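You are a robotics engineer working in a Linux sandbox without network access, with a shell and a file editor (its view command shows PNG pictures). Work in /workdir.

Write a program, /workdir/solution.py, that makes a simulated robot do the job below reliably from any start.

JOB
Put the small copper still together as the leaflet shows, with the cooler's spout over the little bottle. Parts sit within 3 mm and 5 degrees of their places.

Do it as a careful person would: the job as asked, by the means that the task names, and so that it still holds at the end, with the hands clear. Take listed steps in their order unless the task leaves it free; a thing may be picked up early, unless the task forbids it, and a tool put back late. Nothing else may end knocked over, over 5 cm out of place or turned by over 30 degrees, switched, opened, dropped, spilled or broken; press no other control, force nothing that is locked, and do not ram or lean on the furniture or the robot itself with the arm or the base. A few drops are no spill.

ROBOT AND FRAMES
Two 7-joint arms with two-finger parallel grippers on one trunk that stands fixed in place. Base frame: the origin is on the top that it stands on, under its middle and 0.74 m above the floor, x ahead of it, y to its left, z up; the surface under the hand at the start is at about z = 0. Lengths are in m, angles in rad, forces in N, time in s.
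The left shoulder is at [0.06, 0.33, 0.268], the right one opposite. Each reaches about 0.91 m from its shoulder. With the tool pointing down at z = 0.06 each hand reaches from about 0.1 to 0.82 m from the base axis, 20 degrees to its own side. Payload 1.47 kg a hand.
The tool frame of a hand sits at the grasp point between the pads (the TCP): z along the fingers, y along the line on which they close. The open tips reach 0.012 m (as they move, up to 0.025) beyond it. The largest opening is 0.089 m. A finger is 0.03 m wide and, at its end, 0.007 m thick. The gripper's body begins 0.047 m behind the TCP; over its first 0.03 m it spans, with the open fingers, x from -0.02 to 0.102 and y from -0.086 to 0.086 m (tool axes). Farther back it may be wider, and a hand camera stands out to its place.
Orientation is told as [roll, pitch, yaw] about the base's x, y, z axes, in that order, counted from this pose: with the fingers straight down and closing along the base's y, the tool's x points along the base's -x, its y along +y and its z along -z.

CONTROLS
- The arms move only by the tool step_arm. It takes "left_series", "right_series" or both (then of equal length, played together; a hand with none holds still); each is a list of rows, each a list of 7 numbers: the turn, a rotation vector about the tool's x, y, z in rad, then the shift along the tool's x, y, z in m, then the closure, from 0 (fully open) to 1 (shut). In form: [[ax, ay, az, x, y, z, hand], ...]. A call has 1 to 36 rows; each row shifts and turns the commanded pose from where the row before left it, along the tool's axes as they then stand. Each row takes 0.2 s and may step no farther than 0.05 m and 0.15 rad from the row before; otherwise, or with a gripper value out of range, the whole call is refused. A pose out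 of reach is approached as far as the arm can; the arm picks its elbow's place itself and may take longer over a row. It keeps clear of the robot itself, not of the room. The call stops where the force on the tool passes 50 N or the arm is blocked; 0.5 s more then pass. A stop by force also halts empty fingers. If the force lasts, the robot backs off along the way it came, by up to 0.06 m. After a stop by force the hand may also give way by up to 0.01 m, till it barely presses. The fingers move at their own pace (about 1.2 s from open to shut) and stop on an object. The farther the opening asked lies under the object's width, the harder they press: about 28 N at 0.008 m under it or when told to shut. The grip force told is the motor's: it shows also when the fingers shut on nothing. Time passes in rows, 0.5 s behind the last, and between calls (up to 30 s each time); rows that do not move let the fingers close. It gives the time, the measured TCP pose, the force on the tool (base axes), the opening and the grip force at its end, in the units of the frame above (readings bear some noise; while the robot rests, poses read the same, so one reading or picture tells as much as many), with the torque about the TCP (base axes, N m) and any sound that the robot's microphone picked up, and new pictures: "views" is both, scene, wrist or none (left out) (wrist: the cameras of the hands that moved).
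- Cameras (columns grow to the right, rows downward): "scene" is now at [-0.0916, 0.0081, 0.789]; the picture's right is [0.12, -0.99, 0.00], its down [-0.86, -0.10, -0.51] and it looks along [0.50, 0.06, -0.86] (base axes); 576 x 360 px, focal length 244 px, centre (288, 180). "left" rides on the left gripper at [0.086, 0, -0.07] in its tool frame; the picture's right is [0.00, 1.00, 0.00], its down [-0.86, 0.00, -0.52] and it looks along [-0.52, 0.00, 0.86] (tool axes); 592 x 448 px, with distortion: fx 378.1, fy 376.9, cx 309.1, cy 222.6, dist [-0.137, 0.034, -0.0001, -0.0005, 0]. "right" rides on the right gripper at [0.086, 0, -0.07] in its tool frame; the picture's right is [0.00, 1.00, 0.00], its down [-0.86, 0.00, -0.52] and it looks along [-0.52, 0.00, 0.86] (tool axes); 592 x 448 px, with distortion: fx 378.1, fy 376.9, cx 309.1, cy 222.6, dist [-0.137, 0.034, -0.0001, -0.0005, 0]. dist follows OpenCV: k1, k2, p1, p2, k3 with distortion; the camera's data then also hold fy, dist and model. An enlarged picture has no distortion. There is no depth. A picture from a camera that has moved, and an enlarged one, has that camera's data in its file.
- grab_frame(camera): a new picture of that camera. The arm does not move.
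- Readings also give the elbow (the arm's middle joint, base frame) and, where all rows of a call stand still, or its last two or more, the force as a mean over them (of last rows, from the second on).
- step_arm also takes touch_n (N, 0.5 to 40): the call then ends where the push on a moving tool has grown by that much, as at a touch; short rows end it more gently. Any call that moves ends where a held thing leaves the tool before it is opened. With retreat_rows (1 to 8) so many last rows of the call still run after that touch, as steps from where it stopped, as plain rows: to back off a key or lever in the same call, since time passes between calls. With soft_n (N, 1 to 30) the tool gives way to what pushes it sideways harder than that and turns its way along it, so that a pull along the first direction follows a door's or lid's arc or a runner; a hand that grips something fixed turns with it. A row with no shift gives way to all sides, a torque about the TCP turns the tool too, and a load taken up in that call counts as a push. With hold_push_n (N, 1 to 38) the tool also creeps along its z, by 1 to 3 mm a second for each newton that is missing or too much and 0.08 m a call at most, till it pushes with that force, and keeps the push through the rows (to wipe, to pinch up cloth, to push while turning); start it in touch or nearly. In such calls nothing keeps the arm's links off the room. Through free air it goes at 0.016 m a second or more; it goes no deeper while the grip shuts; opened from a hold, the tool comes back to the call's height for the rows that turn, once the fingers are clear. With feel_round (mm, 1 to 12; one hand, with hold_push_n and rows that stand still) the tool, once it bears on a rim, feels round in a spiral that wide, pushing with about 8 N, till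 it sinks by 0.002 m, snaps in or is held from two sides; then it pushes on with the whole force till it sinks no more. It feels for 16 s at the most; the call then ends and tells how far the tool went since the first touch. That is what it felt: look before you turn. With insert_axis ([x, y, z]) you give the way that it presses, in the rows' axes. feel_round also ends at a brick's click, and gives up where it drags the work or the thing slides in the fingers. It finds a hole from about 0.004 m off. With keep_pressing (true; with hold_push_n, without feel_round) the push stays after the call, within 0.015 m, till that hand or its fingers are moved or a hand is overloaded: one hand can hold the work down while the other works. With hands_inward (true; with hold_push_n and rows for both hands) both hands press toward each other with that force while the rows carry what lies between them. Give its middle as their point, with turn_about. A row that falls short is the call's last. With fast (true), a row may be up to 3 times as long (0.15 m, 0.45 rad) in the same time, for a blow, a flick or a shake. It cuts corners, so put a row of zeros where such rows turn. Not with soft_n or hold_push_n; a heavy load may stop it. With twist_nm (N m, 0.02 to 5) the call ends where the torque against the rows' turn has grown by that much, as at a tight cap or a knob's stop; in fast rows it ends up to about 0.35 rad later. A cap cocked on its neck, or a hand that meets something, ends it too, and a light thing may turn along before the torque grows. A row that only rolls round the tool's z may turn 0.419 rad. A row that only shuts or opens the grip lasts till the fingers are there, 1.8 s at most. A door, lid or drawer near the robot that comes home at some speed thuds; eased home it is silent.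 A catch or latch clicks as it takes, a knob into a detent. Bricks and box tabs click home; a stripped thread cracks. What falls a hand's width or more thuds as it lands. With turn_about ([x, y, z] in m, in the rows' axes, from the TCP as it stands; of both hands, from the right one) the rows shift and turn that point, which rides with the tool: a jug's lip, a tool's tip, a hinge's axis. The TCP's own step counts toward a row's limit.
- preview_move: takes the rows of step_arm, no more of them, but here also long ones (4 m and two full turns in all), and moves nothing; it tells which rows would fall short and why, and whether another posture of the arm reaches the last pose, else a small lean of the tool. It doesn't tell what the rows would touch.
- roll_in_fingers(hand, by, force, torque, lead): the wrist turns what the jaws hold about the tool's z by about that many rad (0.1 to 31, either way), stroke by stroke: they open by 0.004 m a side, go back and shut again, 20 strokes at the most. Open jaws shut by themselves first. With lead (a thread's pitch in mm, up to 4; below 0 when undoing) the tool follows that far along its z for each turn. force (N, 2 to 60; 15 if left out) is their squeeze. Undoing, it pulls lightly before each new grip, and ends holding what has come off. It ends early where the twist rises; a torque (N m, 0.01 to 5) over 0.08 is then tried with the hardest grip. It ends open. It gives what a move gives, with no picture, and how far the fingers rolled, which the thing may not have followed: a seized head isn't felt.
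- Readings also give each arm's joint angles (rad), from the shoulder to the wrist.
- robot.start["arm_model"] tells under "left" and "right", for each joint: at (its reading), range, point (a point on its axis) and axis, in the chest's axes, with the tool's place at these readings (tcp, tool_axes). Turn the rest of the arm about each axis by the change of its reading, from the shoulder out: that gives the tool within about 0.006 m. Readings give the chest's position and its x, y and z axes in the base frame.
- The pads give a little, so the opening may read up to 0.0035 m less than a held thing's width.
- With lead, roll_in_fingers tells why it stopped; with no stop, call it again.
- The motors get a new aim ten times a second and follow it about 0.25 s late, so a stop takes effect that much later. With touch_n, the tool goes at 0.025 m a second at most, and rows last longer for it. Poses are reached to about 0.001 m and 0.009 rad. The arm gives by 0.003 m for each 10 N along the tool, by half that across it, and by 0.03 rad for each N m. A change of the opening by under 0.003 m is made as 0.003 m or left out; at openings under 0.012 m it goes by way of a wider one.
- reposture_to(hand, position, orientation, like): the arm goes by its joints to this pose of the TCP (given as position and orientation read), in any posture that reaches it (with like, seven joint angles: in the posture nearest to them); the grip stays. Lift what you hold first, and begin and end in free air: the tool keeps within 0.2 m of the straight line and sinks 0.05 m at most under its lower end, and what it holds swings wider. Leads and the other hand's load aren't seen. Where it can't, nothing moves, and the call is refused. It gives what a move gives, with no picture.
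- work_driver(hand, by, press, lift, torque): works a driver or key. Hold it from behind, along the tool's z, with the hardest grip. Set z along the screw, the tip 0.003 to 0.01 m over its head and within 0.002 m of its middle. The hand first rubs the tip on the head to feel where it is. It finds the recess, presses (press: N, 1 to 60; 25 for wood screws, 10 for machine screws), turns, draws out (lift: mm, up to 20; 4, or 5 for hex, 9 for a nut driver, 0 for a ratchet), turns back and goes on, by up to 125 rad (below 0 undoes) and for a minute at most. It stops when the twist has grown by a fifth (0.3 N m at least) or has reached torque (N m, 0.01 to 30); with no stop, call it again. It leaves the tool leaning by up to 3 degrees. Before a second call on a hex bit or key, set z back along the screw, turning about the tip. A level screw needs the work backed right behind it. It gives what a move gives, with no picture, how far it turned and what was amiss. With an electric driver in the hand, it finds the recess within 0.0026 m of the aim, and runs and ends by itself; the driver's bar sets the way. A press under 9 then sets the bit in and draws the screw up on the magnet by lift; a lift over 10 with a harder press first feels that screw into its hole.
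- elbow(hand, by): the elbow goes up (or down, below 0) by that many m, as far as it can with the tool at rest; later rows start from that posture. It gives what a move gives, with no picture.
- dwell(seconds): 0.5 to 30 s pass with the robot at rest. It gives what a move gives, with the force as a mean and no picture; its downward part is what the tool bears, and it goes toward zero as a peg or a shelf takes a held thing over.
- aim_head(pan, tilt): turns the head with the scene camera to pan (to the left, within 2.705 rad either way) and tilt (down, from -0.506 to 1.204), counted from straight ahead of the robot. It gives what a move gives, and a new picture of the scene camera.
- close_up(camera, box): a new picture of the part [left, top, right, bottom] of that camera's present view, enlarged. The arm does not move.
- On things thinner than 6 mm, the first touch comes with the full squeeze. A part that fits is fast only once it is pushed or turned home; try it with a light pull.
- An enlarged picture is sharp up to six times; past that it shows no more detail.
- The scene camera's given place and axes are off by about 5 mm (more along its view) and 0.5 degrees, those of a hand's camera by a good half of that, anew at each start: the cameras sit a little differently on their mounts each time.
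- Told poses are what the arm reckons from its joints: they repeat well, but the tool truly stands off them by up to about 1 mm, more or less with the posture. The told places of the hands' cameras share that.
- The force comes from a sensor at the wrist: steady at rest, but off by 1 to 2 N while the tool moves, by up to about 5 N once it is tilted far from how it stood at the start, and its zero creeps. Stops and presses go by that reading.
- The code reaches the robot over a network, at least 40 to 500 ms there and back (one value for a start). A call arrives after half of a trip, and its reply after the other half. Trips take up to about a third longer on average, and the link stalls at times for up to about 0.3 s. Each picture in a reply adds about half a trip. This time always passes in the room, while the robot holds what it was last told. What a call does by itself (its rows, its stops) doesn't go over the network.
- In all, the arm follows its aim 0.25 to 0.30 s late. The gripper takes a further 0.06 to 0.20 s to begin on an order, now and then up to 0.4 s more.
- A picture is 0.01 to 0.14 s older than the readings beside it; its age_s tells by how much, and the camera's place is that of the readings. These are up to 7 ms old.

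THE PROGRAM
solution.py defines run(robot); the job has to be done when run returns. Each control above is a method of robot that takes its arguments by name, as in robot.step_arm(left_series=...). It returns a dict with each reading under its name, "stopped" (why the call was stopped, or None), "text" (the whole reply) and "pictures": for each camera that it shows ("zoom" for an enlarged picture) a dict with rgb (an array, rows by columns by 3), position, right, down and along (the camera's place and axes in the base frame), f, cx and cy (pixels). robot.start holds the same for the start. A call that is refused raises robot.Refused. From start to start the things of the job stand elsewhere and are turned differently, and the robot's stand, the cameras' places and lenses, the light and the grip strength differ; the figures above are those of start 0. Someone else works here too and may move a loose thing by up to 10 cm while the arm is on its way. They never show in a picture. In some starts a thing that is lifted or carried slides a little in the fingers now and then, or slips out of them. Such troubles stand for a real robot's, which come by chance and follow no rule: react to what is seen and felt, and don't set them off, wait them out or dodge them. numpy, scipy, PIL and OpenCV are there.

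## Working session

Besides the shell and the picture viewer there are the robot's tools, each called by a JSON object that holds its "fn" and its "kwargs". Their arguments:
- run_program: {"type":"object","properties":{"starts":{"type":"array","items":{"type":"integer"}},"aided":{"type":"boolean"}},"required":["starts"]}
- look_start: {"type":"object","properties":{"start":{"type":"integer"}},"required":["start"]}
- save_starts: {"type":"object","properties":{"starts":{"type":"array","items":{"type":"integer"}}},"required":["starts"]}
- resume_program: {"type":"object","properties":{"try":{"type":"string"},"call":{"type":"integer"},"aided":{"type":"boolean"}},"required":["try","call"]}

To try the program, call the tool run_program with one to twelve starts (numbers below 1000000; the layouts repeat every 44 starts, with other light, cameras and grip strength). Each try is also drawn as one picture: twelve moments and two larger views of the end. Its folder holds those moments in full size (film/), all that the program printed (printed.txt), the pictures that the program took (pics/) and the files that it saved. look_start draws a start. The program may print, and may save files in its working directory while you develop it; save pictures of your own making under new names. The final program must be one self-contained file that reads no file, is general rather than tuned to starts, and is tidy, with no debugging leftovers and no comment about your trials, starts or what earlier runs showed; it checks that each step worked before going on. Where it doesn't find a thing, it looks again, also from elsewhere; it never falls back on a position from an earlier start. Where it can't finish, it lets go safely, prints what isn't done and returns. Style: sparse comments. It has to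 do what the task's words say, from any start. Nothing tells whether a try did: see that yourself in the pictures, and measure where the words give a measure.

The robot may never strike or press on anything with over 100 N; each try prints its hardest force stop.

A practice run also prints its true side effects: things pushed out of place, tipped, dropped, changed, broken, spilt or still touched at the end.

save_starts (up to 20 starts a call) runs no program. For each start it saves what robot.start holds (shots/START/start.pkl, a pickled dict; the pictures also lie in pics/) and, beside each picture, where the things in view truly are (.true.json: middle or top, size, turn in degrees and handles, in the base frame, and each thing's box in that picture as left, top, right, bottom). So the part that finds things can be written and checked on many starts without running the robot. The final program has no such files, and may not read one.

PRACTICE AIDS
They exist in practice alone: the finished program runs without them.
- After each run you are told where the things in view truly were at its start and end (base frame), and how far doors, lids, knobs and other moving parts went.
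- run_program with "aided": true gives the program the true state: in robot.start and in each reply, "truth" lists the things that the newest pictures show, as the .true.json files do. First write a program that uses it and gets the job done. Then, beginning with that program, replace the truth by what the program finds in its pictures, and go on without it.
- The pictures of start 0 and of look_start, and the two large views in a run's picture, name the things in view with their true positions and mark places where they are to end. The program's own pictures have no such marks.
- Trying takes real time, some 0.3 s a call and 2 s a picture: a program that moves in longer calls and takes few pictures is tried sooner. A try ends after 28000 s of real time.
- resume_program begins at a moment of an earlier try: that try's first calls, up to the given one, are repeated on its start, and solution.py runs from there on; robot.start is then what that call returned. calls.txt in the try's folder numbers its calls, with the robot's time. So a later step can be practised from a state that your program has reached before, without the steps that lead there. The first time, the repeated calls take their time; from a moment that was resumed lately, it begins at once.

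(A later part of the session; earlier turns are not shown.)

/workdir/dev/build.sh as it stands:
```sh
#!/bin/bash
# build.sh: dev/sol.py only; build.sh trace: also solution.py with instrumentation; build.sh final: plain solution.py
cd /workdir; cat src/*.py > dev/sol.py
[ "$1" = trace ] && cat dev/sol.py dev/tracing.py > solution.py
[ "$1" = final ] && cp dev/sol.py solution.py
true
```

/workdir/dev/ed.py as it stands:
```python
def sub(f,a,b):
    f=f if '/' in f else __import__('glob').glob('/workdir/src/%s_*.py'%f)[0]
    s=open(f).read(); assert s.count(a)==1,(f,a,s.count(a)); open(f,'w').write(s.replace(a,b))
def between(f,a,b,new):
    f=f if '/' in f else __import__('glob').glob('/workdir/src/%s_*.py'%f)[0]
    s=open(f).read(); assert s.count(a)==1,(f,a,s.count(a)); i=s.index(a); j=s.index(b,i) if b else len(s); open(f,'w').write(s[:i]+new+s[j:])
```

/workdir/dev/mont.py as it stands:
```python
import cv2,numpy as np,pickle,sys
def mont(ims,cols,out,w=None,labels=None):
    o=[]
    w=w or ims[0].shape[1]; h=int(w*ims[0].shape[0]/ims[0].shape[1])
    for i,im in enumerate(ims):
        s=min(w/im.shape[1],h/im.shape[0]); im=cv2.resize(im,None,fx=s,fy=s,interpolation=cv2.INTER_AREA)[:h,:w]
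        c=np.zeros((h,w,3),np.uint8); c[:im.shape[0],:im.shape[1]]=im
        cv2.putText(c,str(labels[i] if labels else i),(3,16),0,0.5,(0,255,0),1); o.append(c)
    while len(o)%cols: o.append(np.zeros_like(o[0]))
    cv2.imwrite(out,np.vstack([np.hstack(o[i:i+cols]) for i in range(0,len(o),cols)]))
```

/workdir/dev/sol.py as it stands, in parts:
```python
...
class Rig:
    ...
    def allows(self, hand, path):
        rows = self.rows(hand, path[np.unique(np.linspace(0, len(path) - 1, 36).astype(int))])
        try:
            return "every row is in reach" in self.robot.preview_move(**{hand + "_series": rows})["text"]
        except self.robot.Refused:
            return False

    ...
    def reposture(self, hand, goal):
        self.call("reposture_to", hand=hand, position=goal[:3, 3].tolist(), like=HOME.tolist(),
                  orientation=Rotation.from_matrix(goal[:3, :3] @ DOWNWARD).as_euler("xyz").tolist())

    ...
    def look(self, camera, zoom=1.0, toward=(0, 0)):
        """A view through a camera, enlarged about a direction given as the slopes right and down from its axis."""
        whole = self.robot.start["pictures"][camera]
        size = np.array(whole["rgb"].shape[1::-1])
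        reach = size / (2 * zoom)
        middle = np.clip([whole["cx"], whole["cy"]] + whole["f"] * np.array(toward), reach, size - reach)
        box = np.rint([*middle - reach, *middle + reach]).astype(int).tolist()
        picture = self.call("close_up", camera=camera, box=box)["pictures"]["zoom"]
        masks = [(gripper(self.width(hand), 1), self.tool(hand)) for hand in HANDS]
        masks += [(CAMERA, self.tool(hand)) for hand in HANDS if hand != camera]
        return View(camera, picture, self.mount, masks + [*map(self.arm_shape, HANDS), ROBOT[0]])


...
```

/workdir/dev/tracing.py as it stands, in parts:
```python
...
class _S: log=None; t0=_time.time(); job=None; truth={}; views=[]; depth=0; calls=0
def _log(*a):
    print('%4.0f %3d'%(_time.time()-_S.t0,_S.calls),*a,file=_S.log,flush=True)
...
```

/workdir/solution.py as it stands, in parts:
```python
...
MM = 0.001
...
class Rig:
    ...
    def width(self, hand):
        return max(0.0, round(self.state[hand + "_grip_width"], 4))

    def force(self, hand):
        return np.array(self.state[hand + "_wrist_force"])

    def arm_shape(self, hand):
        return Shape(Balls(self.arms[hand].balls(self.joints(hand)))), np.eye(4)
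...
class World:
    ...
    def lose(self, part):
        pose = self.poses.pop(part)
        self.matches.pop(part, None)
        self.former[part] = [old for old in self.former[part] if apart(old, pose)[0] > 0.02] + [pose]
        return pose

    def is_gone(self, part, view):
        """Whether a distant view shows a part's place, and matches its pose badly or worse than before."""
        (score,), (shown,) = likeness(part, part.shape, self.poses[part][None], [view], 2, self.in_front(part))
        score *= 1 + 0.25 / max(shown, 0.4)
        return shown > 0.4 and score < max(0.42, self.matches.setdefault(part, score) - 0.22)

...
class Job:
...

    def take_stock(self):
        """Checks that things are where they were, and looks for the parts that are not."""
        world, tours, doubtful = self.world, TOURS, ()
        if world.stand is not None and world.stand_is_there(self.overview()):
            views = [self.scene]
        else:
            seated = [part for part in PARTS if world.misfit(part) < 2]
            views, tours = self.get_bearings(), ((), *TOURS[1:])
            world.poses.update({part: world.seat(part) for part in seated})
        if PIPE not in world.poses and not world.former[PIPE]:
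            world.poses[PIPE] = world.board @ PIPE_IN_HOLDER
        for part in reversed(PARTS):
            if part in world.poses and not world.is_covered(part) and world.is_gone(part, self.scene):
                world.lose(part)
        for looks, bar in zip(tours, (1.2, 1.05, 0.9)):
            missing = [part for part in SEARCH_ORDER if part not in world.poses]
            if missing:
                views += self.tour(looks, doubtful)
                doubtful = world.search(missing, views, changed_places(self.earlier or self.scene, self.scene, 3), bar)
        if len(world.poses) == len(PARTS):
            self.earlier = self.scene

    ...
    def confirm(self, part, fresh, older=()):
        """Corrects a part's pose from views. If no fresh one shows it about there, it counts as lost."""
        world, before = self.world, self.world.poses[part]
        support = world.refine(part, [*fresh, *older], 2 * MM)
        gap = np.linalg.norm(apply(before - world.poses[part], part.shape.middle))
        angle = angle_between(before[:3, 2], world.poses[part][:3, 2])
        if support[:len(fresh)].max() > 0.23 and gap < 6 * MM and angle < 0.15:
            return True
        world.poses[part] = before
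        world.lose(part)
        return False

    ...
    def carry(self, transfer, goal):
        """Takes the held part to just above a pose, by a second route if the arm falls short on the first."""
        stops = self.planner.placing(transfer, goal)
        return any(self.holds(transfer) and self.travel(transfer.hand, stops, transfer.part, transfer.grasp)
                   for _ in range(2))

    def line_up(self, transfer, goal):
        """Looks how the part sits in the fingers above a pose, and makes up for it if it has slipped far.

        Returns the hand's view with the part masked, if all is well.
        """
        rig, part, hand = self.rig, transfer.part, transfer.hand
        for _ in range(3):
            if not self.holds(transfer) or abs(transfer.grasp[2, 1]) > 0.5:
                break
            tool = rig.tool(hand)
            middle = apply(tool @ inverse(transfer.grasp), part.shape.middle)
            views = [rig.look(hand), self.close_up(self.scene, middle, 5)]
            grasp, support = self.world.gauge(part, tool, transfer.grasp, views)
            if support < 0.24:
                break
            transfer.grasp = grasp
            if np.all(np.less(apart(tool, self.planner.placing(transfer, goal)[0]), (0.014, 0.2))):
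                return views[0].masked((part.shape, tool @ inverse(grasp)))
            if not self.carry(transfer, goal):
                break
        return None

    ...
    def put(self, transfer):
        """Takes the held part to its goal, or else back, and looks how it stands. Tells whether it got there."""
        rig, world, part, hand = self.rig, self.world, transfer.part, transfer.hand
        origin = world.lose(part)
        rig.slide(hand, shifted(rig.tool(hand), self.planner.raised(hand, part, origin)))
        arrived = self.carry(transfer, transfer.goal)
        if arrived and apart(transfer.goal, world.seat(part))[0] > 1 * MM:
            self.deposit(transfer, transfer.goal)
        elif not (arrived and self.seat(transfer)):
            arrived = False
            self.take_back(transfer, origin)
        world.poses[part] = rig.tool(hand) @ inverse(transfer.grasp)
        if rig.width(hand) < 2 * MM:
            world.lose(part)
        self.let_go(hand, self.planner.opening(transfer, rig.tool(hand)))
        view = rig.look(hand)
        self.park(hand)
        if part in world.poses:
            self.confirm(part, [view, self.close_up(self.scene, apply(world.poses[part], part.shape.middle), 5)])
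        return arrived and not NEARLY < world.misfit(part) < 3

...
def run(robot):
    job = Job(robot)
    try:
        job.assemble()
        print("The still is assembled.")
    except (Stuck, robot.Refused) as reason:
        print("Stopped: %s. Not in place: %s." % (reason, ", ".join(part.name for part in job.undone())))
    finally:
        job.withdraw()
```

{"fn": "run_program", "kwargs": {"starts": [40,41,42,43,114,115]}}

```text
start 40: the program ran to its end; ended at 724 s after 342 calls; force stops 0; side effects: none; picture: runs/040_start40/film.png
truly, at the start (base frame, m): spirit burner middle [0.351, 0.28, 0.034], turned 174.0 degrees; fire drum middle [0.241, 0.311, 0.04], turned 180.0 degrees; copper boiler middle [0.463, 0.251, 0.048], turned -79.0 degrees; brass lavender column middle [0.349, 0.391, 0.038], turned 135.0 degrees; copper onion head middle [0.192, -0.017, 0.049], turned -19.0 degrees; little bottle middle [0.158, -0.215, 0.014], turned 89.0 degrees; copper cooler middle [0.263, -0.25, 0.06], turned -90.0 degrees; swan neck pipe middle [0.39, -0.185, 0.061], turned -90.0 degrees; still stand middle [0.305, 0.065, 0.072], turned -90.0 degrees; still leaflet middle [0.578, -0.26, 0.133], turned -88.0 degrees; still board middle [0.315, 0.065, 0.032], turned -90.0 degrees; egg timer dial middle [0.85, 0.288, 0.184], turned to 0.0 degrees (shut 0.0, open 300.0)
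truly, at the end (base frame, m): spirit burner middle [0.31, 0.125, 0.04], turned 173.0 degrees; fire drum middle [0.31, 0.125, 0.052], turned -179.0 degrees; copper boiler middle [0.31, 0.123, 0.112], turned -33.0 degrees; brass lavender column middle [0.31, 0.124, 0.168], turned 134.0 degrees; copper onion head middle [0.31, 0.124, 0.219], turned -14.0 degrees; little bottle middle [0.268, -0.006, 0.054], turned -58.0 degrees; copper cooler middle [0.31, -0.004, 0.17], turned -90.0 degrees; swan neck pipe middle [0.318, 0.06, 0.251], turned -82.0 degrees
truly, parts that move: egg timer dial turns from 0 (shut) to 300 (open) degrees: 0 at the start, 0 to 0 on the way, 0 at the end; fruit cabinet fifth third drawer slides from 0 (shut) to 296 (open) mm: 0 at the start, 0 to 0 on the way, 0 at the end
The still is assembled.

start 41: the program ran to its end; ended at 559 s after 282 calls; force stops 0; side effects: none; picture: runs/040_start41/film.png
truly, at the start (base frame, m): fire drum middle [0.26, 0.505, 0.04], turned 37.0 degrees; copper boiler middle [0.441, 0.374, 0.054], turned 96.0 degrees; brass lavender column middle [0.366, 0.473, 0.038], turned -154.0 degrees; copper onion head middle [0.482, 0.207, 0.049], turned 122.0 degrees; little bottle middle [0.196, -0.082, 0.03], turned 97.0 degrees; copper cooler middle [0.313, -0.15, 0.06], turned -90.0 degrees; swan neck pipe middle [0.44, -0.085, 0.061], turned -90.0 degrees; still leaflet middle [0.622, -0.121, 0.133], turned -93.0 degrees; still stand middle [0.355, 0.165, 0.072], turned -90.0 degrees; still board middle [0.365, 0.165, 0.032], turned -90.0 degrees
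truly, at the end (base frame, m): fire drum middle [0.361, 0.225, 0.052], turned 40.0 degrees; copper boiler middle [0.362, 0.225, 0.112], turned 98.0 degrees; brass lavender column middle [0.361, 0.225, 0.168], turned -153.0 degrees; copper onion head middle [0.36, 0.224, 0.219], turned 119.0 degrees; little bottle middle [0.319, 0.095, 0.054], turned 92.0 degrees; copper cooler middle [0.361, 0.094, 0.17], turned -90.0 degrees; swan neck pipe middle [0.369, 0.159, 0.251], turned -82.0 degrees
truly, parts that move: fruit cabinet fifth third drawer slides from 0 (shut) to 296 (open) mm: 0 at the start, 0 to 0 on the way, 0 at the end
The still is assembled.

start 42: the program ran to its end; ended at 640 s after 269 calls; force stops 0; side effects: none; picture: runs/040_start42/film.png
truly, at the start (base frame, m): spirit burner middle [0.222, 0.096, 0.027], turned 145.0 degrees; fire drum middle [0.268, 0.416, 0.04], turned 49.0 degrees; copper boiler middle [0.436, 0.272, 0.054], turned 5.0 degrees; brass lavender column middle [0.467, 0.398, 0.038], turned -112.0 degrees; copper onion head middle [0.336, -0.12, 0.049], turned -173.0 degrees; little bottle middle [0.257, -0.164, 0.042], turned 99.0 degrees; copper cooler middle [0.313, -0.25, 0.06], turned -90.0 degrees; swan neck pipe middle [0.44, -0.185, 0.061], turned -90.0 degrees; still stand middle [0.355, 0.065, 0.072], turned -90.0 degrees; still board middle [0.365, 0.065, 0.032], turned -90.0 degrees; still leaflet middle [0.617, -0.237, 0.133], turned -89.0 degrees
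truly, at the end (base frame, m): spirit burner middle [0.36, 0.125, 0.04], turned 49.0 degrees; fire drum middle [0.361, 0.125, 0.052], turned 55.0 degrees; copper boiler middle [0.361, 0.125, 0.112], turned 10.0 degrees; brass lavender column middle [0.361, 0.124, 0.168], turned -113.0 degrees; copper onion head middle [0.361, 0.124, 0.219], turned -179.0 degrees; little bottle middle [0.318, -0.006, 0.054], turned 126.0 degrees; copper cooler middle [0.36, -0.004, 0.17], turned -91.0 degrees; swan neck pipe middle [0.369, 0.06, 0.251], turned -83.0 degrees
truly, parts that move: egg timer dial turns from 0 (shut) to 300 (open) degrees: 0 at the start, 0 to 0 on the way, 0 at the end; fruit cabinet fifth third drawer slides from 0 (shut) to 296 (open) mm: 0 at the start, 0 to 0 on the way, 0 at the end
The still is assembled.

start 43: the program ran to its end; ended at 668 s after 302 calls; force stops 0; side effects: none; picture: runs/040_start43/film.png
truly, at the start (base frame, m): spirit burner middle [0.352, 0.144, 0.034], turned -64.0 degrees; fire drum middle [0.278, 0.279, 0.04], turned -52.0 degrees; copper boiler middle [0.463, 0.165, 0.054], turned 96.0 degrees; brass lavender column middle [0.467, 0.005, 0.038], turned -164.0 degrees; copper onion head middle [0.156, -0.146, 0.028], turned 90.0 degrees; little bottle middle [0.199, -0.27, 0.014], turned 89.0 degrees; copper cooler middle [0.338, -0.301, 0.06], turned 111.0 degrees; swan neck pipe middle [0.44, -0.285, 0.061], turned -90.0 degrees; still stand middle [0.355, -0.035, 0.072], turned -90.0 degrees; still leaflet middle [0.617, -0.318, 0.133], turned -88.0 degrees; still board middle [0.365, -0.035, 0.032], turned -90.0 degrees
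truly, at the end (base frame, m): spirit burner middle [0.361, 0.025, 0.04], turned -58.0 degrees; fire drum middle [0.36, 0.025, 0.052], turned -53.0 degrees; copper boiler middle [0.361, 0.024, 0.112], turned 99.0 degrees; brass lavender column middle [0.361, 0.024, 0.168], turned -157.0 degrees; copper onion head middle [0.36, 0.025, 0.219], turned 133.0 degrees; little bottle middle [0.32, -0.105, 0.054], turned -108.0 degrees; copper cooler middle [0.36, -0.104, 0.17], turned -91.0 degrees; swan neck pipe middle [0.368, -0.04, 0.251], turned -82.0 degrees
truly, parts that move: fruit cabinet fifth third drawer slides from 0 (shut) to 296 (open) mm: 0 at the start, 0 to 0 on the way, 0 at the end; egg timer dial turns from 0 (shut) to 300 (open) degrees: 0 at the start, 0 to 0 on the way, 0 at the end
The still is assembled.

start 114: the program ran to its end; ended at 731 s after 317 calls; force stops 0; side effects: none; picture: runs/040_start114/film.png
truly, at the start (base frame, m): spirit burner middle [0.246, -0.001, 0.034], turned 109.0 degrees; fire drum middle [0.292, 0.303, 0.04], turned 151.0 degrees; copper boiler middle [0.348, 0.176, 0.054], turned -161.0 degrees; brass lavender column middle [0.245, 0.074, 0.038], turned -6.0 degrees; copper onion head middle [0.156, -0.212, 0.028], turned 92.0 degrees; little bottle middle [0.271, -0.281, 0.042], turned 105.0 degrees; copper cooler middle [0.313, -0.35, 0.06], turned -90.0 degrees; swan neck pipe middle [0.44, -0.285, 0.061], turned -90.0 degrees; still stand middle [0.355, -0.035, 0.072], turned -90.0 degrees; still board middle [0.365, -0.035, 0.032], turned -90.0 degrees; still leaflet middle [0.618, -0.304, 0.133], turned -91.0 degrees
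truly, at the end (base frame, m): fire drum middle [0.36, 0.025, 0.052], turned -178.0 degrees; copper boiler middle [0.361, 0.025, 0.112], turned -167.0 degrees; brass lavender column middle [0.361, 0.025, 0.168], turned -4.0 degrees; copper onion head middle [0.36, 0.025, 0.219], turned 157.0 degrees; little bottle middle [0.319, -0.105, 0.054], turned 127.0 degrees; copper cooler middle [0.36, -0.105, 0.17], turned -90.0 degrees; swan neck pipe middle [0.368, -0.039, 0.251], turned -82.0 degrees
The still is assembled.

start 115: the program ran to its end; ended at 605 s after 272 calls; force stops 0; side effects: none; picture: runs/040_start115/film.png
truly, at the start (base frame, m): spirit burner middle [0.469, 0.206, 0.034], turned -149.0 degrees; fire drum middle [0.241, 0.438, 0.04], turned -93.0 degrees; copper boiler middle [0.474, 0.3, 0.054], turned 91.0 degrees; brass lavender column middle [0.275, 0.287, 0.038], turned -47.0 degrees; copper onion head middle [0.155, -0.019, 0.024], turned -58.0 degrees; little bottle middle [0.242, -0.092, 0.042], turned -72.0 degrees; copper cooler middle [0.305, -0.221, 0.06], turned -67.0 degrees; swan neck pipe middle [0.44, -0.135, 0.061], turned -90.0 degrees; still stand middle [0.355, 0.115, 0.072], turned -90.0 degrees; still leaflet middle [0.632, -0.156, 0.133], turned -89.0 degrees; still board middle [0.365, 0.115, 0.032], turned -90.0 degrees
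truly, at the end (base frame, m): spirit burner middle [0.361, 0.175, 0.04], turned -155.0 degrees; fire drum middle [0.361, 0.175, 0.052], turned -103.0 degrees; copper boiler middle [0.361, 0.175, 0.112], turned 89.0 degrees; brass lavender column middle [0.36, 0.175, 0.168], turned -3.0 degrees; copper onion head middle [0.36, 0.175, 0.219], turned 68.0 degrees; little bottle middle [0.32, 0.044, 0.054], turned -74.0 degrees; copper cooler middle [0.359, 0.045, 0.17], turned -91.0 degrees; swan neck pipe middle [0.368, 0.11, 0.251], turned -83.0 degrees
truly, parts that move: fruit cabinet fifth third drawer slides from 0 (shut) to 296 (open) mm: 0 at the start, 0 to 0 on the way, 0 at the end
The still is assembled.
```

View /workdir/runs/040_start41/film.png

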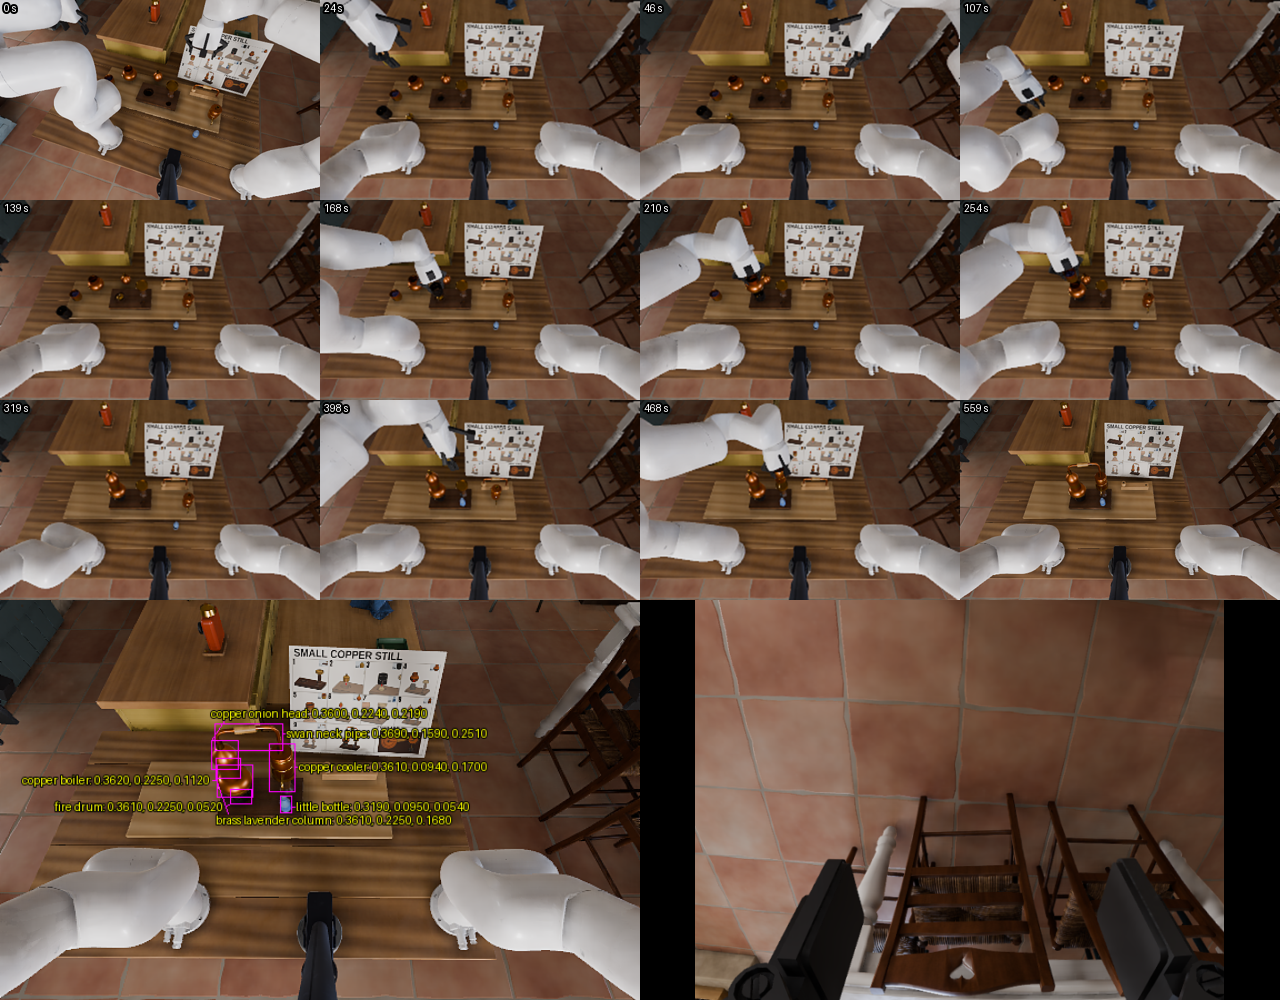

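```bash
cd /workdir; ls runs/040_start41/ runs/040_start41/film; ls runs/040_start41/pics | head -60 | tr '\n' ' '; ls runs/040_start41/pics | wc -l
```

```text
runs/040_start41/:
calls.txt
film
film.png
pics
printed.txt
solution.py

runs/040_start41/film:
00_0s.png
01_24s.png
02_46s.png
03_107s.png
04_139s.png
05_168s.png
06_210s.png
07_254s.png
08_319s.png
09_398s.png
10_468s.png
11_559s.png
000_left.json 000_left.png 000_right.json 000_right.png 000_scene.json 000_scene.png 001_scene.json 001_scene.png 009_zoom.json 009_zoom.png 013_zoom.json 013_zoom.png 016_zoom.json 016_zoom.png 020_zoom.json 020_zoom.png 023_zoom.json 023_zoom.png 031_zoom.json 031_zoom.png 034_zoom.json 034_zoom.png 038_zoom.json 038_zoom.png 041_zoom.json 041_zoom.png 052_zoom.json 052_zoom.png 062_zoom.json 062_zoom.png 063_zoom.json 063_zoom.png 070_zoom.json 070_zoom.png 074_zoom.json 074_zoom.png 075_zoom.json 075_zoom.png 081_zoom.json 081_zoom.png 090_zoom.json 090_zoom.png 091_zoom.json 091_zoom.png 099_zoom.json 099_zoom.png 102_zoom.json 102_zoom.png 103_zoom.json 103_zoom.png 109_zoom.json 109_zoom.png 118_zoom.json 118_zoom.png 119_zoom.json 119_zoom.png 126_zoom.json 126_zoom.png 131_zoom.json 131_zoom.png 148
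```

```bash
cd /workdir && cp solution.py /tmp/solution_040.py && python3 - <<'E'
import sys; sys.path.insert(0,'dev')
from ed import *
sub('f','''    def force(self, hand):
        return np.array(self.state[hand + "_wrist_force"])

''','')
sub('/workdir/dev/tracing.py','def _log(*a):','Rig.force=lambda s,h: np.array(s.state[h+"_wrist_force"])\ndef _log(*a):')
sub('i','''    def take_stock(self):''','''    def miss(self, part):
        print("The %s isn't where it was thought to be." % part.name)
        self.world.lose(part)

    def take_stock(self):''')
sub('i','''world.is_gone(part, self.scene):
                world.lose(part)''','''world.is_gone(part, self.scene):
                self.miss(part)''')
sub('i','''        world.poses[part] = before
        world.lose(part)
''','''        world.poses[part] = before
        self.miss(part)
''')
sub('i','''            if not self.carry(transfer, goal):
                break
        return None''','''            print("The %s has shifted in the fingers." % part.name)
            if not self.carry(transfer, goal):
                break
        return None''')
sub('i','''        if rig.width(hand) < 2 * MM:
            world.lose(part)''','''        if rig.width(hand) < 2 * MM:
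            print("The %s slipped out of the fingers." % part.name)
            world.lose(part)''')
sub('i','''    except (Stuck, robot.Refused) as reason:''','''    except Exception as reason:''')
E
bash dev/build.sh final; awk 'length>120' solution.py; diff /tmp/solution_040.py solution.py
python3 - <<'E'
import sys; sys.path.insert(0,'/workdir/dev')
import cv2,glob,numpy as np
from mont import mont
ims=[];lab=[]
for s in (41,114):
    fs=sorted(glob.glob('/workdir/runs/040_start%d/pics/*_zoom.png'%s))[9:19]
    for f in fs: ims.append(cv2.imread(f)); lab.append('%d %s'%(s,f[-12:-9]))
mont(ims,5,'/tmp/a.png',290,lab)
E
```

```text
1006,1008d1005
<     def force(self, hand):
<         return np.array(self.state[hand + "_wrist_force"])
< 
1793a1791,1794
>     def miss(self, part):
>         print("The %s isn't where it was thought to be." % part.name)
>         self.world.lose(part)
> 
1807c1808
<                 world.lose(part)
---
>                 self.miss(part)
1838c1839
<         world.lose(part)
---
>         self.miss(part)
1889a1891
>             print("The %s has shifted in the fingers." % part.name)
1942a1945
>             print("The %s slipped out of the fingers." % part.name)
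2012c2015
<     except (Stuck, robot.Refused) as reason:
---
>     except Exception as reason:
```

View /tmp/a.png

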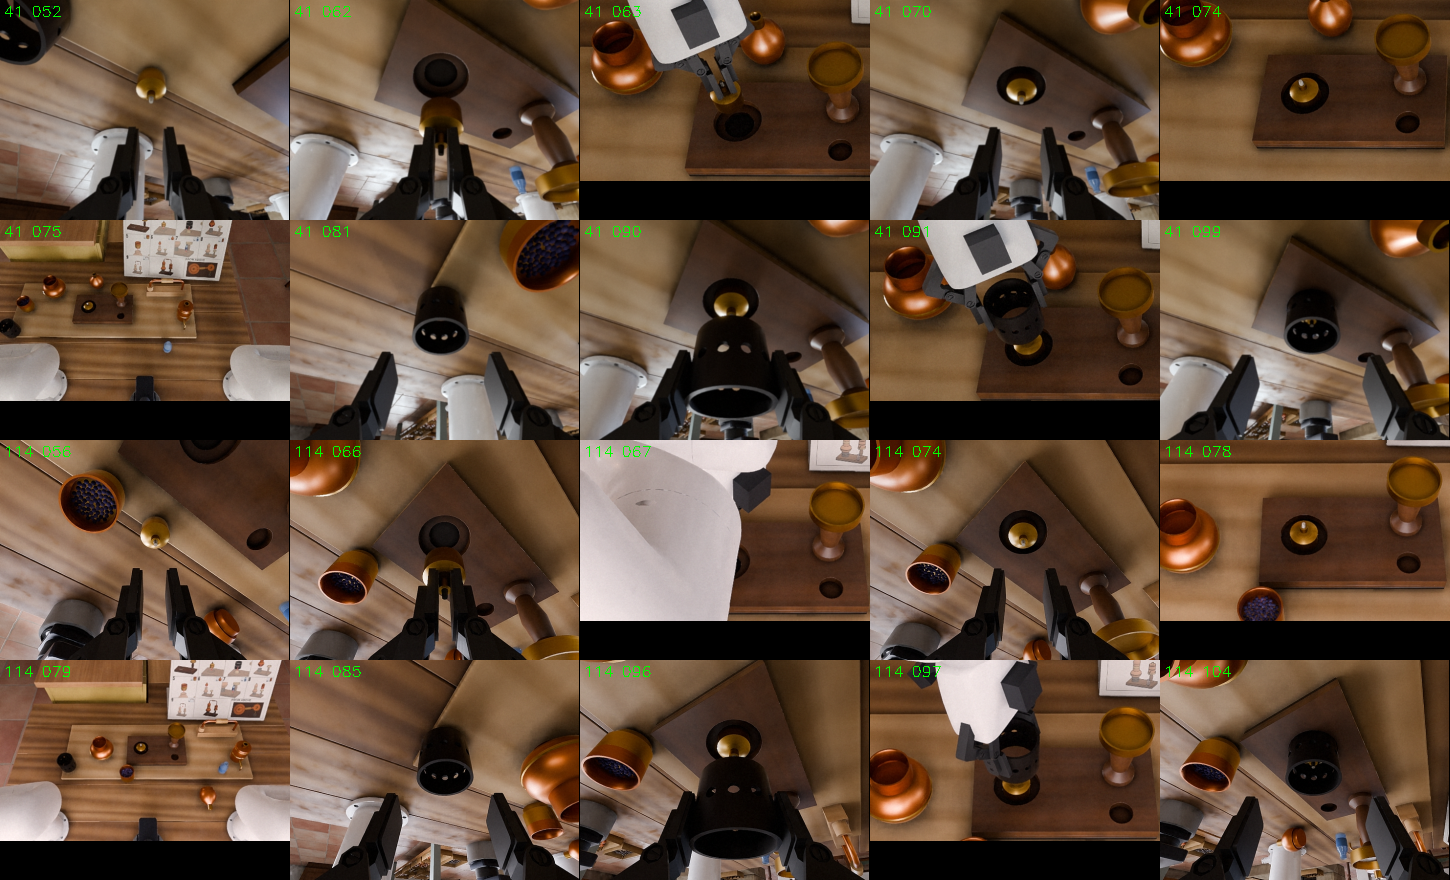

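{"fn": "run_program", "kwargs": {"starts": [84,85,86,87,116,117,118,119]}}

```text
start 84: the program ran to its end; ended at 1177 s after 505 calls; force stops 0; side effects: none; picture: runs/041_start84/film.png
truly, at the start (base frame, m): spirit burner middle [0.351, 0.28, 0.034], turned 174.0 degrees; fire drum middle [0.241, 0.311, 0.04], turned 180.0 degrees; copper boiler middle [0.463, 0.251, 0.048], turned -79.0 degrees; brass lavender column middle [0.349, 0.391, 0.038], turned 135.0 degrees; copper onion head middle [0.192, -0.017, 0.049], turned -19.0 degrees; little bottle middle [0.158, -0.215, 0.014], turned 89.0 degrees; copper cooler middle [0.263, -0.25, 0.06], turned -90.0 degrees; swan neck pipe middle [0.39, -0.185, 0.061], turned -90.0 degrees; still leaflet middle [0.578, -0.26, 0.133], turned -88.0 degrees; still stand middle [0.305, 0.065, 0.072], turned -90.0 degrees; still board middle [0.315, 0.065, 0.032], turned -90.0 degrees; fruit cabinet fifth third drawer middle [0.75, 0.414, -0.05], slid to 0.0 (shut 0.0, open 0.296)
truly, at the end (base frame, m): fire drum middle [0.309, 0.125, 0.052], turned 173.0 degrees; copper boiler middle [0.31, 0.124, 0.112], turned -39.0 degrees; brass lavender column middle [0.31, 0.123, 0.168], turned 134.0 degrees; copper onion head middle [0.31, 0.124, 0.219], turned -24.0 degrees; little bottle middle [0.269, -0.005, 0.054], turned -24.0 degrees; copper cooler middle [0.311, -0.005, 0.17], turned -90.0 degrees; swan neck pipe middle [0.319, 0.06, 0.251], turned -82.0 degrees
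truly, parts that move: fruit cabinet fifth third drawer slides from 0 (shut) to 296 (open) mm: 0 at the start, 0 to 0 on the way, 0 at the end; egg timer dial turns from 0 (shut) to 300 (open) degrees: 0 at the start, 0 to 0 on the way, 0 at the end
The column isn't where it was thought to be.
The cooler slipped out of the fingers.
The pipe slipped out of the fingers.
The pipe slipped out of the fingers.
The still is assembled.

start 85: the program ran to its end; ended at 589 s after 284 calls; force stops 0; side effects: none; picture: runs/041_start85/film.png
truly, at the start (base frame, m): spirit burner middle [0.245, 0.374, 0.034], turned 166.0 degrees; fire drum middle [0.26, 0.505, 0.04], turned 37.0 degrees; copper boiler middle [0.441, 0.374, 0.054], turned 96.0 degrees; brass lavender column middle [0.366, 0.473, 0.038], turned -154.0 degrees; copper onion head middle [0.482, 0.207, 0.049], turned 122.0 degrees; little bottle middle [0.196, -0.082, 0.03], turned 97.0 degrees; copper cooler middle [0.313, -0.15, 0.06], turned -90.0 degrees; swan neck pipe middle [0.44, -0.085, 0.061], turned -90.0 degrees; still stand middle [0.355, 0.165, 0.072], turned -90.0 degrees; still board middle [0.365, 0.165, 0.032], turned -90.0 degrees; still leaflet middle [0.622, -0.121, 0.133], turned -93.0 degrees
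truly, at the end (base frame, m): spirit burner middle [0.36, 0.225, 0.04], turned 165.0 degrees; fire drum middle [0.36, 0.225, 0.052], turned 34.0 degrees; copper boiler middle [0.36, 0.225, 0.112], turned 96.0 degrees; brass lavender column middle [0.36, 0.224, 0.168], turned -155.0 degrees; copper onion head middle [0.361, 0.225, 0.219], turned 122.0 degrees; little bottle middle [0.32, 0.095, 0.054], turned 90.0 degrees; copper cooler middle [0.361, 0.095, 0.17], turned -90.0 degrees; swan neck pipe middle [0.37, 0.16, 0.251], turned -83.0 degrees
truly, parts that move: fruit cabinet fifth third drawer slides from 0 (shut) to 296 (open) mm: 0 at the start, 0 to 0 on the way, 0 at the end
The column isn't where it was thought to be.
The still is assembled.

start 86: the program ran to its end; ended at 519 s after 240 calls; force stops 0; side effects: none; picture: runs/041_start86/film.png
truly, at the start (base frame, m): spirit burner middle [0.222, 0.096, 0.027], turned 145.0 degrees; fire drum middle [0.268, 0.416, 0.04], turned 49.0 degrees; copper boiler middle [0.436, 0.272, 0.054], turned 5.0 degrees; brass lavender column middle [0.467, 0.398, 0.038], turned -112.0 degrees; copper onion head middle [0.336, -0.12, 0.049], turned -173.0 degrees; little bottle middle [0.257, -0.164, 0.042], turned 99.0 degrees; copper cooler middle [0.313, -0.25, 0.06], turned -90.0 degrees; swan neck pipe middle [0.44, -0.185, 0.061], turned -90.0 degrees; still stand middle [0.355, 0.065, 0.072], turned -90.0 degrees; still board middle [0.365, 0.065, 0.032], turned -90.0 degrees; still leaflet middle [0.617, -0.237, 0.133], turned -89.0 degrees
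truly, at the end (base frame, m): fire drum middle [0.36, 0.125, 0.052], turned 45.0 degrees; copper boiler middle [0.36, 0.124, 0.112], turned 9.0 degrees; brass lavender column middle [0.36, 0.124, 0.168], turned -107.0 degrees; copper onion head middle [0.361, 0.124, 0.219], turned -175.0 degrees; little bottle middle [0.318, -0.006, 0.054], turned 122.0 degrees; copper cooler middle [0.36, -0.005, 0.17], turned -90.0 degrees; swan neck pipe middle [0.369, 0.059, 0.251], turned -83.0 degrees
truly, parts that move: fruit cabinet fifth third drawer slides from 0 (shut) to 296 (open) mm: 0 at the start, 0 to 0 on the way, 0 at the end
The still is assembled.

start 87: the program ran to its end; ended at 737 s after 314 calls; force stops 0; side effects: none; picture: runs/041_start87/film.png
truly, at the start (base frame, m): spirit burner middle [0.352, 0.144, 0.034], turned -64.0 degrees; fire drum middle [0.278, 0.279, 0.04], turned -52.0 degrees; copper boiler middle [0.463, 0.165, 0.054], turned 96.0 degrees; brass lavender column middle [0.467, 0.005, 0.038], turned -164.0 degrees; copper onion head middle [0.156, -0.146, 0.028], turned 90.0 degrees; little bottle middle [0.199, -0.27, 0.014], turned 89.0 degrees; copper cooler middle [0.338, -0.301, 0.06], turned 111.0 degrees; swan neck pipe middle [0.44, -0.285, 0.061], turned -90.0 degrees; still leaflet middle [0.617, -0.318, 0.133], turned -88.0 degrees; still stand middle [0.355, -0.035, 0.072], turned -90.0 degrees; still board middle [0.365, -0.035, 0.032], turned -90.0 degrees
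truly, at the end (base frame, m): spirit burner middle [0.361, 0.025, 0.04], turned -66.0 degrees; fire drum middle [0.359, 0.024, 0.052], turned -51.0 degrees; copper boiler middle [0.36, 0.024, 0.112], turned 91.0 degrees; brass lavender column middle [0.36, 0.025, 0.168], turned -165.0 degrees; copper onion head middle [0.36, 0.025, 0.219], turned 114.0 degrees; little bottle middle [0.319, -0.106, 0.054], turned 173.0 degrees; copper cooler middle [0.359, -0.104, 0.17], turned -92.0 degrees; swan neck pipe middle [0.368, -0.04, 0.251], turned -83.0 degrees
truly, parts that move: fruit cabinet fifth third drawer slides from 0 (shut) to 296 (open) mm: 0 at the start, 0 to 0 on the way, 0 at the end
The still is assembled.

start 116: the program ran to its end; ended at 494 s after 270 calls; force stops 0; side effects: none; picture: runs/041_start116/film.png
truly, at the start (base frame, m): spirit burner middle [0.25, 0.156, 0.034], turned -31.0 degrees; copper boiler middle [0.42, 0.305, 0.054], turned -90.0 degrees; brass lavender column middle [0.445, 0.444, 0.038], turned 60.0 degrees; copper onion head middle [0.147, 0.054, 0.024], turned -31.0 degrees; little bottle middle [0.194, -0.149, 0.03], turned -62.0 degrees; copper cooler middle [0.313, -0.2, 0.06], turned -90.0 degrees; swan neck pipe middle [0.44, -0.135, 0.061], turned -90.0 degrees; still leaflet middle [0.623, -0.126, 0.133], turned -92.0 degrees; still stand middle [0.355, 0.115, 0.072], turned -90.0 degrees; still board middle [0.365, 0.115, 0.032], turned -90.0 degrees
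truly, at the end (base frame, m): spirit burner middle [0.11, 0.267, 0.017], turned -51.0 degrees; fire drum middle [0.261, 0.454, 0.04], turned 85.0 degrees; copper boiler middle [0.42, 0.305, 0.054], turned -90.0 degrees; brass lavender column middle [0.445, 0.444, 0.038], turned 60.0 degrees; copper onion head middle [0.147, 0.054, 0.024], turned -31.0 degrees; little bottle middle [0.194, -0.149, 0.03], turned -62.0 degrees; copper cooler middle [0.313, -0.2, 0.06], turned -90.0 degrees; swan neck pipe middle [0.44, -0.135, 0.061], turned -90.0 degrees
The burner slipped out of the fingers.
Stopped: the burner won't go into place. Not in place: burner, drum, boiler, column, head, bottle, cooler, pipe.

start 117: the program ran to its end; ended at 500 s after 244 calls; force stops 0; side effects: none; picture: runs/041_start117/film.png
truly, at the start (base frame, m): spirit burner middle [0.254, 0.079, 0.034], turned 159.0 degrees; fire drum middle [0.262, 0.301, 0.04], turned -109.0 degrees; copper boiler middle [0.489, 0.172, 0.054], turned 119.0 degrees; brass lavender column middle [0.275, 0.19, 0.038], turned 45.0 degrees; copper onion head middle [0.273, -0.216, 0.049], turned 12.0 degrees; little bottle middle [0.278, -0.287, 0.042], turned -58.0 degrees; copper cooler middle [0.313, -0.35, 0.06], turned -90.0 degrees; swan neck pipe middle [0.44, -0.285, 0.061], turned -90.0 degrees; still stand middle [0.355, -0.035, 0.072], turned -90.0 degrees; still board middle [0.365, -0.035, 0.032], turned -90.0 degrees; still leaflet middle [0.607, -0.26, 0.133], turned -90.0 degrees
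truly, at the end (base frame, m): fire drum middle [0.36, 0.024, 0.052], turned -103.0 degrees; copper boiler middle [0.36, 0.024, 0.112], turned 121.0 degrees; brass lavender column middle [0.36, 0.024, 0.168], turned 51.0 degrees; copper onion head middle [0.359, 0.025, 0.219], turned 7.0 degrees; little bottle middle [0.32, -0.105, 0.054], turned -39.0 degrees; copper cooler middle [0.36, -0.106, 0.17], turned -90.0 degrees; swan neck pipe middle [0.367, -0.04, 0.251], turned -82.0 degrees
truly, parts that move: fruit cabinet fifth third drawer slides from 0 (shut) to 296 (open) mm: 0 at the start, 0 to 0 on the way, 0 at the end
The still is assembled.

start 118: the program ran to its end; ended at 536 s after 248 calls; force stops 0; side effects: none; picture: runs/041_start118/film.png
truly, at the start (base frame, m): spirit burner middle [0.257, -0.036, 0.034], turned -116.0 degrees; fire drum middle [0.225, 0.307, 0.036], turned -125.0 degrees; copper boiler middle [0.417, 0.304, 0.054], turned -108.0 degrees; brass lavender column middle [0.475, 0.083, 0.038], turned -107.0 degrees; copper onion head middle [0.305, -0.155, 0.049], turned -90.0 degrees; little bottle middle [0.268, -0.232, 0.042], turned -90.0 degrees; copper cooler middle [0.313, -0.3, 0.06], turned -90.0 degrees; swan neck pipe middle [0.44, -0.235, 0.061], turned -90.0 degrees; still leaflet middle [0.632, -0.295, 0.133], turned -91.0 degrees; still stand middle [0.355, 0.015, 0.072], turned -90.0 degrees; still board middle [0.365, 0.015, 0.032], turned -90.0 degrees
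truly, at the end (base frame, m): fire drum middle [0.36, 0.075, 0.052], turned 88.0 degrees; copper boiler middle [0.36, 0.074, 0.112], turned -101.0 degrees; brass lavender column middle [0.36, 0.074, 0.168], turned -111.0 degrees; copper onion head middle [0.361, 0.075, 0.219], turned -94.0 degrees; little bottle middle [0.319, -0.055, 0.054], turned -69.0 degrees; copper cooler middle [0.36, -0.055, 0.17], turned -91.0 degrees; swan neck pipe middle [0.368, 0.009, 0.251], turned -83.0 degrees
truly, parts that move: fruit cabinet fifth third drawer slides from 0 (shut) to 296 (open) mm: 0 at the start, 0 to 0 on the way, 0 at the end
The still is assembled.

start 119: the program ran to its end; ended at 703 s after 318 calls; force stops 0; side effects: none; picture: runs/041_start119/film.png
truly, at the start (base frame, m): spirit burner middle [0.383, 0.309, 0.034], turned -159.0 degrees; fire drum middle [0.216, 0.269, 0.034], turned 86.0 degrees; copper boiler middle [0.485, 0.278, 0.054], turned -120.0 degrees; brass lavender column middle [0.471, 0.066, 0.038], turned -69.0 degrees; copper onion head middle [0.251, -0.151, 0.049], turned -75.0 degrees; little bottle middle [0.197, -0.225, 0.014], turned -92.0 degrees; copper cooler middle [0.313, -0.3, 0.06], turned -90.0 degrees; swan neck pipe middle [0.44, -0.235, 0.061], turned -90.0 degrees; still stand middle [0.355, 0.015, 0.072], turned -90.0 degrees; still board middle [0.365, 0.015, 0.032], turned -90.0 degrees; still leaflet middle [0.615, -0.3, 0.133], turned -92.0 degrees
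truly, at the end (base frame, m): spirit burner middle [0.36, 0.075, 0.04], turned -163.0 degrees; fire drum middle [0.359, 0.076, 0.052], turned 71.0 degrees; copper boiler middle [0.36, 0.075, 0.112], turned -125.0 degrees; brass lavender column middle [0.361, 0.075, 0.168], turned -73.0 degrees; copper onion head middle [0.361, 0.074, 0.219], turned -68.0 degrees; little bottle middle [0.319, -0.055, 0.054], turned 59.0 degrees; copper cooler middle [0.36, -0.055, 0.17], turned -90.0 degrees; swan neck pipe middle [0.369, 0.01, 0.251], turned -83.0 degrees
truly, parts that move: fruit cabinet fifth third drawer slides from 0 (shut) to 296 (open) mm: 0 at the start, 0 to 0 on the way, 0 at the end
The drum isn't where it was thought to be.
The still is assembled.
```

```bash
cd /workdir; awk '{print $1,$2,$4}' runs/041_start116/calls.txt | grep -v step_arm | tr '\n' ';' | sed 's/close_up/C/g; s/preview_move/p/g; s/reposture_to/R/g'; ls runs/041_start116/pics/*.png | sed 's#.*/##; s/_zoom.png//' | tr '\n' ' '; cat runs/041_start116/pics/009_zoom.json
```

```text
1 1.3 aim_head;2 1.9 p;5 12.1 p;7 16.7 C;8 21.7 p;10 25.3 C;11 25.8 p;13 30.0 C;14 30.5 p;16 34.7 C;17 35.2 p;19 39.6 C;20 40.2 p;22 44.8 p;24 48.9 C;25 49.5 p;27 53.7 C;28 54.2 p;30 58.5 C;31 59.1 p;33 63.6 C;34 64.2 p;36 73.9 R;37 104.1 p;38 104.6 p;41 113.4 C;47 122.6 p;53 133.1 C;54 133.9 p;56 140.1 C;57 140.9 p;59 144.6 C;60 145.2 p;62 149.4 C;63 149.9 p;65 154.2 C;66 154.7 p;68 159.2 C;69 159.7 p;71 164.3 p;73 168.3 C;74 168.8 p;76 173.0 C;77 173.6 p;79 177.8 C;80 178.3 p;82 182.7 C;83 183.4 p;85 193.0 R;86 223.2 p;87 223.5 p;88 223.8 p;89 224.5 p;90 224.8 p;91 225.1 p;92 225.7 p;93 225.9 p;94 226.2 p;95 226.9 p;96 227.2 p;97 227.4 p;98 229.9 p;99 230.2 p;100 230.6 p;101 231.9 p;102 232.1 p;103 232.4 p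;104 233.1 p;105 233.4 p;106 233.7 p;107 234.8 p;108 235.0 p;109 235.4 p;110 236.0 p;111 236.4 p;112 236.7 p;113 238.7 C;114 239.6 p;116 243.2 C;117 243.6 p;119 247.8 C;120 248.2 p;122 252.5 C;123 253.1 p;125 257.6 C;126 258.2 p;128 263.9 R;129 264.3 p;131 268.3 C;132 268.9 p;134 273.1 C;135 273.6 p;137 277.8 C;138 278.3 p;140 282.7 C;141 283.2 p;143 293.0 R;144 323.4 p;145 323.7 p;146 324.0 p;147 324.8 p;148 325.1 p;149 325.4 p;150 326.1 p;151 326.4 p;152 326.7 p;153 327.3 p;154 327.7 p;155 328.1 p;156 328.7 p;157 329.0 p;158 329.2 p;159 329.7 p;160 330.0 p;161 330.3 p;162 331.0 p;163 331.3 p;164 331.5 p;165 332.2 p;166 332.4 p;167 332.7 p;168 333.4 p;169 333.7 p;170 334.0 p;171 335.1 p;172 335.4 p;173 335.7 p;174 338.8 p;175 339.1 p;176 339.4 p;177 339.7 C;178 340.3 p;180 344.0 C;181 344.5 p;183 348.8 C;184 349.3 p;186 353.6 C;187 354.1 p;189 358.5 C;190 359.0 p;192 363.6 p;194 367.6 C;195 368.1 p;197 372.4 C;198 372.8 p;200 377.1 C;201 377.6 p;203 382.0 C;204 382.6 p;206 392.2 R;207 422.4 p;208 422.7 p;209 423.0 p;210 423.7 p;211 424.0 p;212 424.3 p;213 424.9 p;214 425.1 p;215 425.4 p;216 425.9 p;217 426.3 p;218 426.6 p;219 427.3 p;220 427.6 p;221 427.9 p;222 428.6 p;223 428.9 p;224 429.2 p;225 429.9 p;226 430.2 p;227 430.5 p;228 431.1 p;229 431.4 p;230 431.7 p;231 432.5 p;232 432.9 p;233 433.2 p;234 434.1 p;235 434.6 p;236 434.9 p;237 438.6 p;238 438.9 p;239 439.2 p;240 439.4 C;241 440.1 p;243 443.8 C;244 444.4 p;246 448.6 C;247 449.1 p;249 453.4 C;250 454.0 p;252 458.4 C;253 458.9 p;255 464.7 R;256 465.0 p;258 469.1 C;259 469.5 p;261 473.8 C;262 474.2 p;264 478.5 C;265 479.0 p;267 483.4 C;268 483.9 p;270 493.6 R;000_left.png 000_right.png 000_scene.png 001_scene.png 009 013 017 020 024 030 034 038 042 053 067 071 075 079 082 086 092 095 099 102 136 139 143 146 149 156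 159 163 166 205 209 212 215 218 224 227 230 233 272 275 279 282 285 291 295 298 301 {"position": [-0.0919, 0.0001, 0.7881], "right": [0.0024, -1.0, 0.0], "down": [-0.8684, -0.0021, -0.4958], "along": [0.4958, 0.0012, -0.8684], "f": 438.5, "cx": 288.0, "cy": 180.0, "age_s": 0.031}
```

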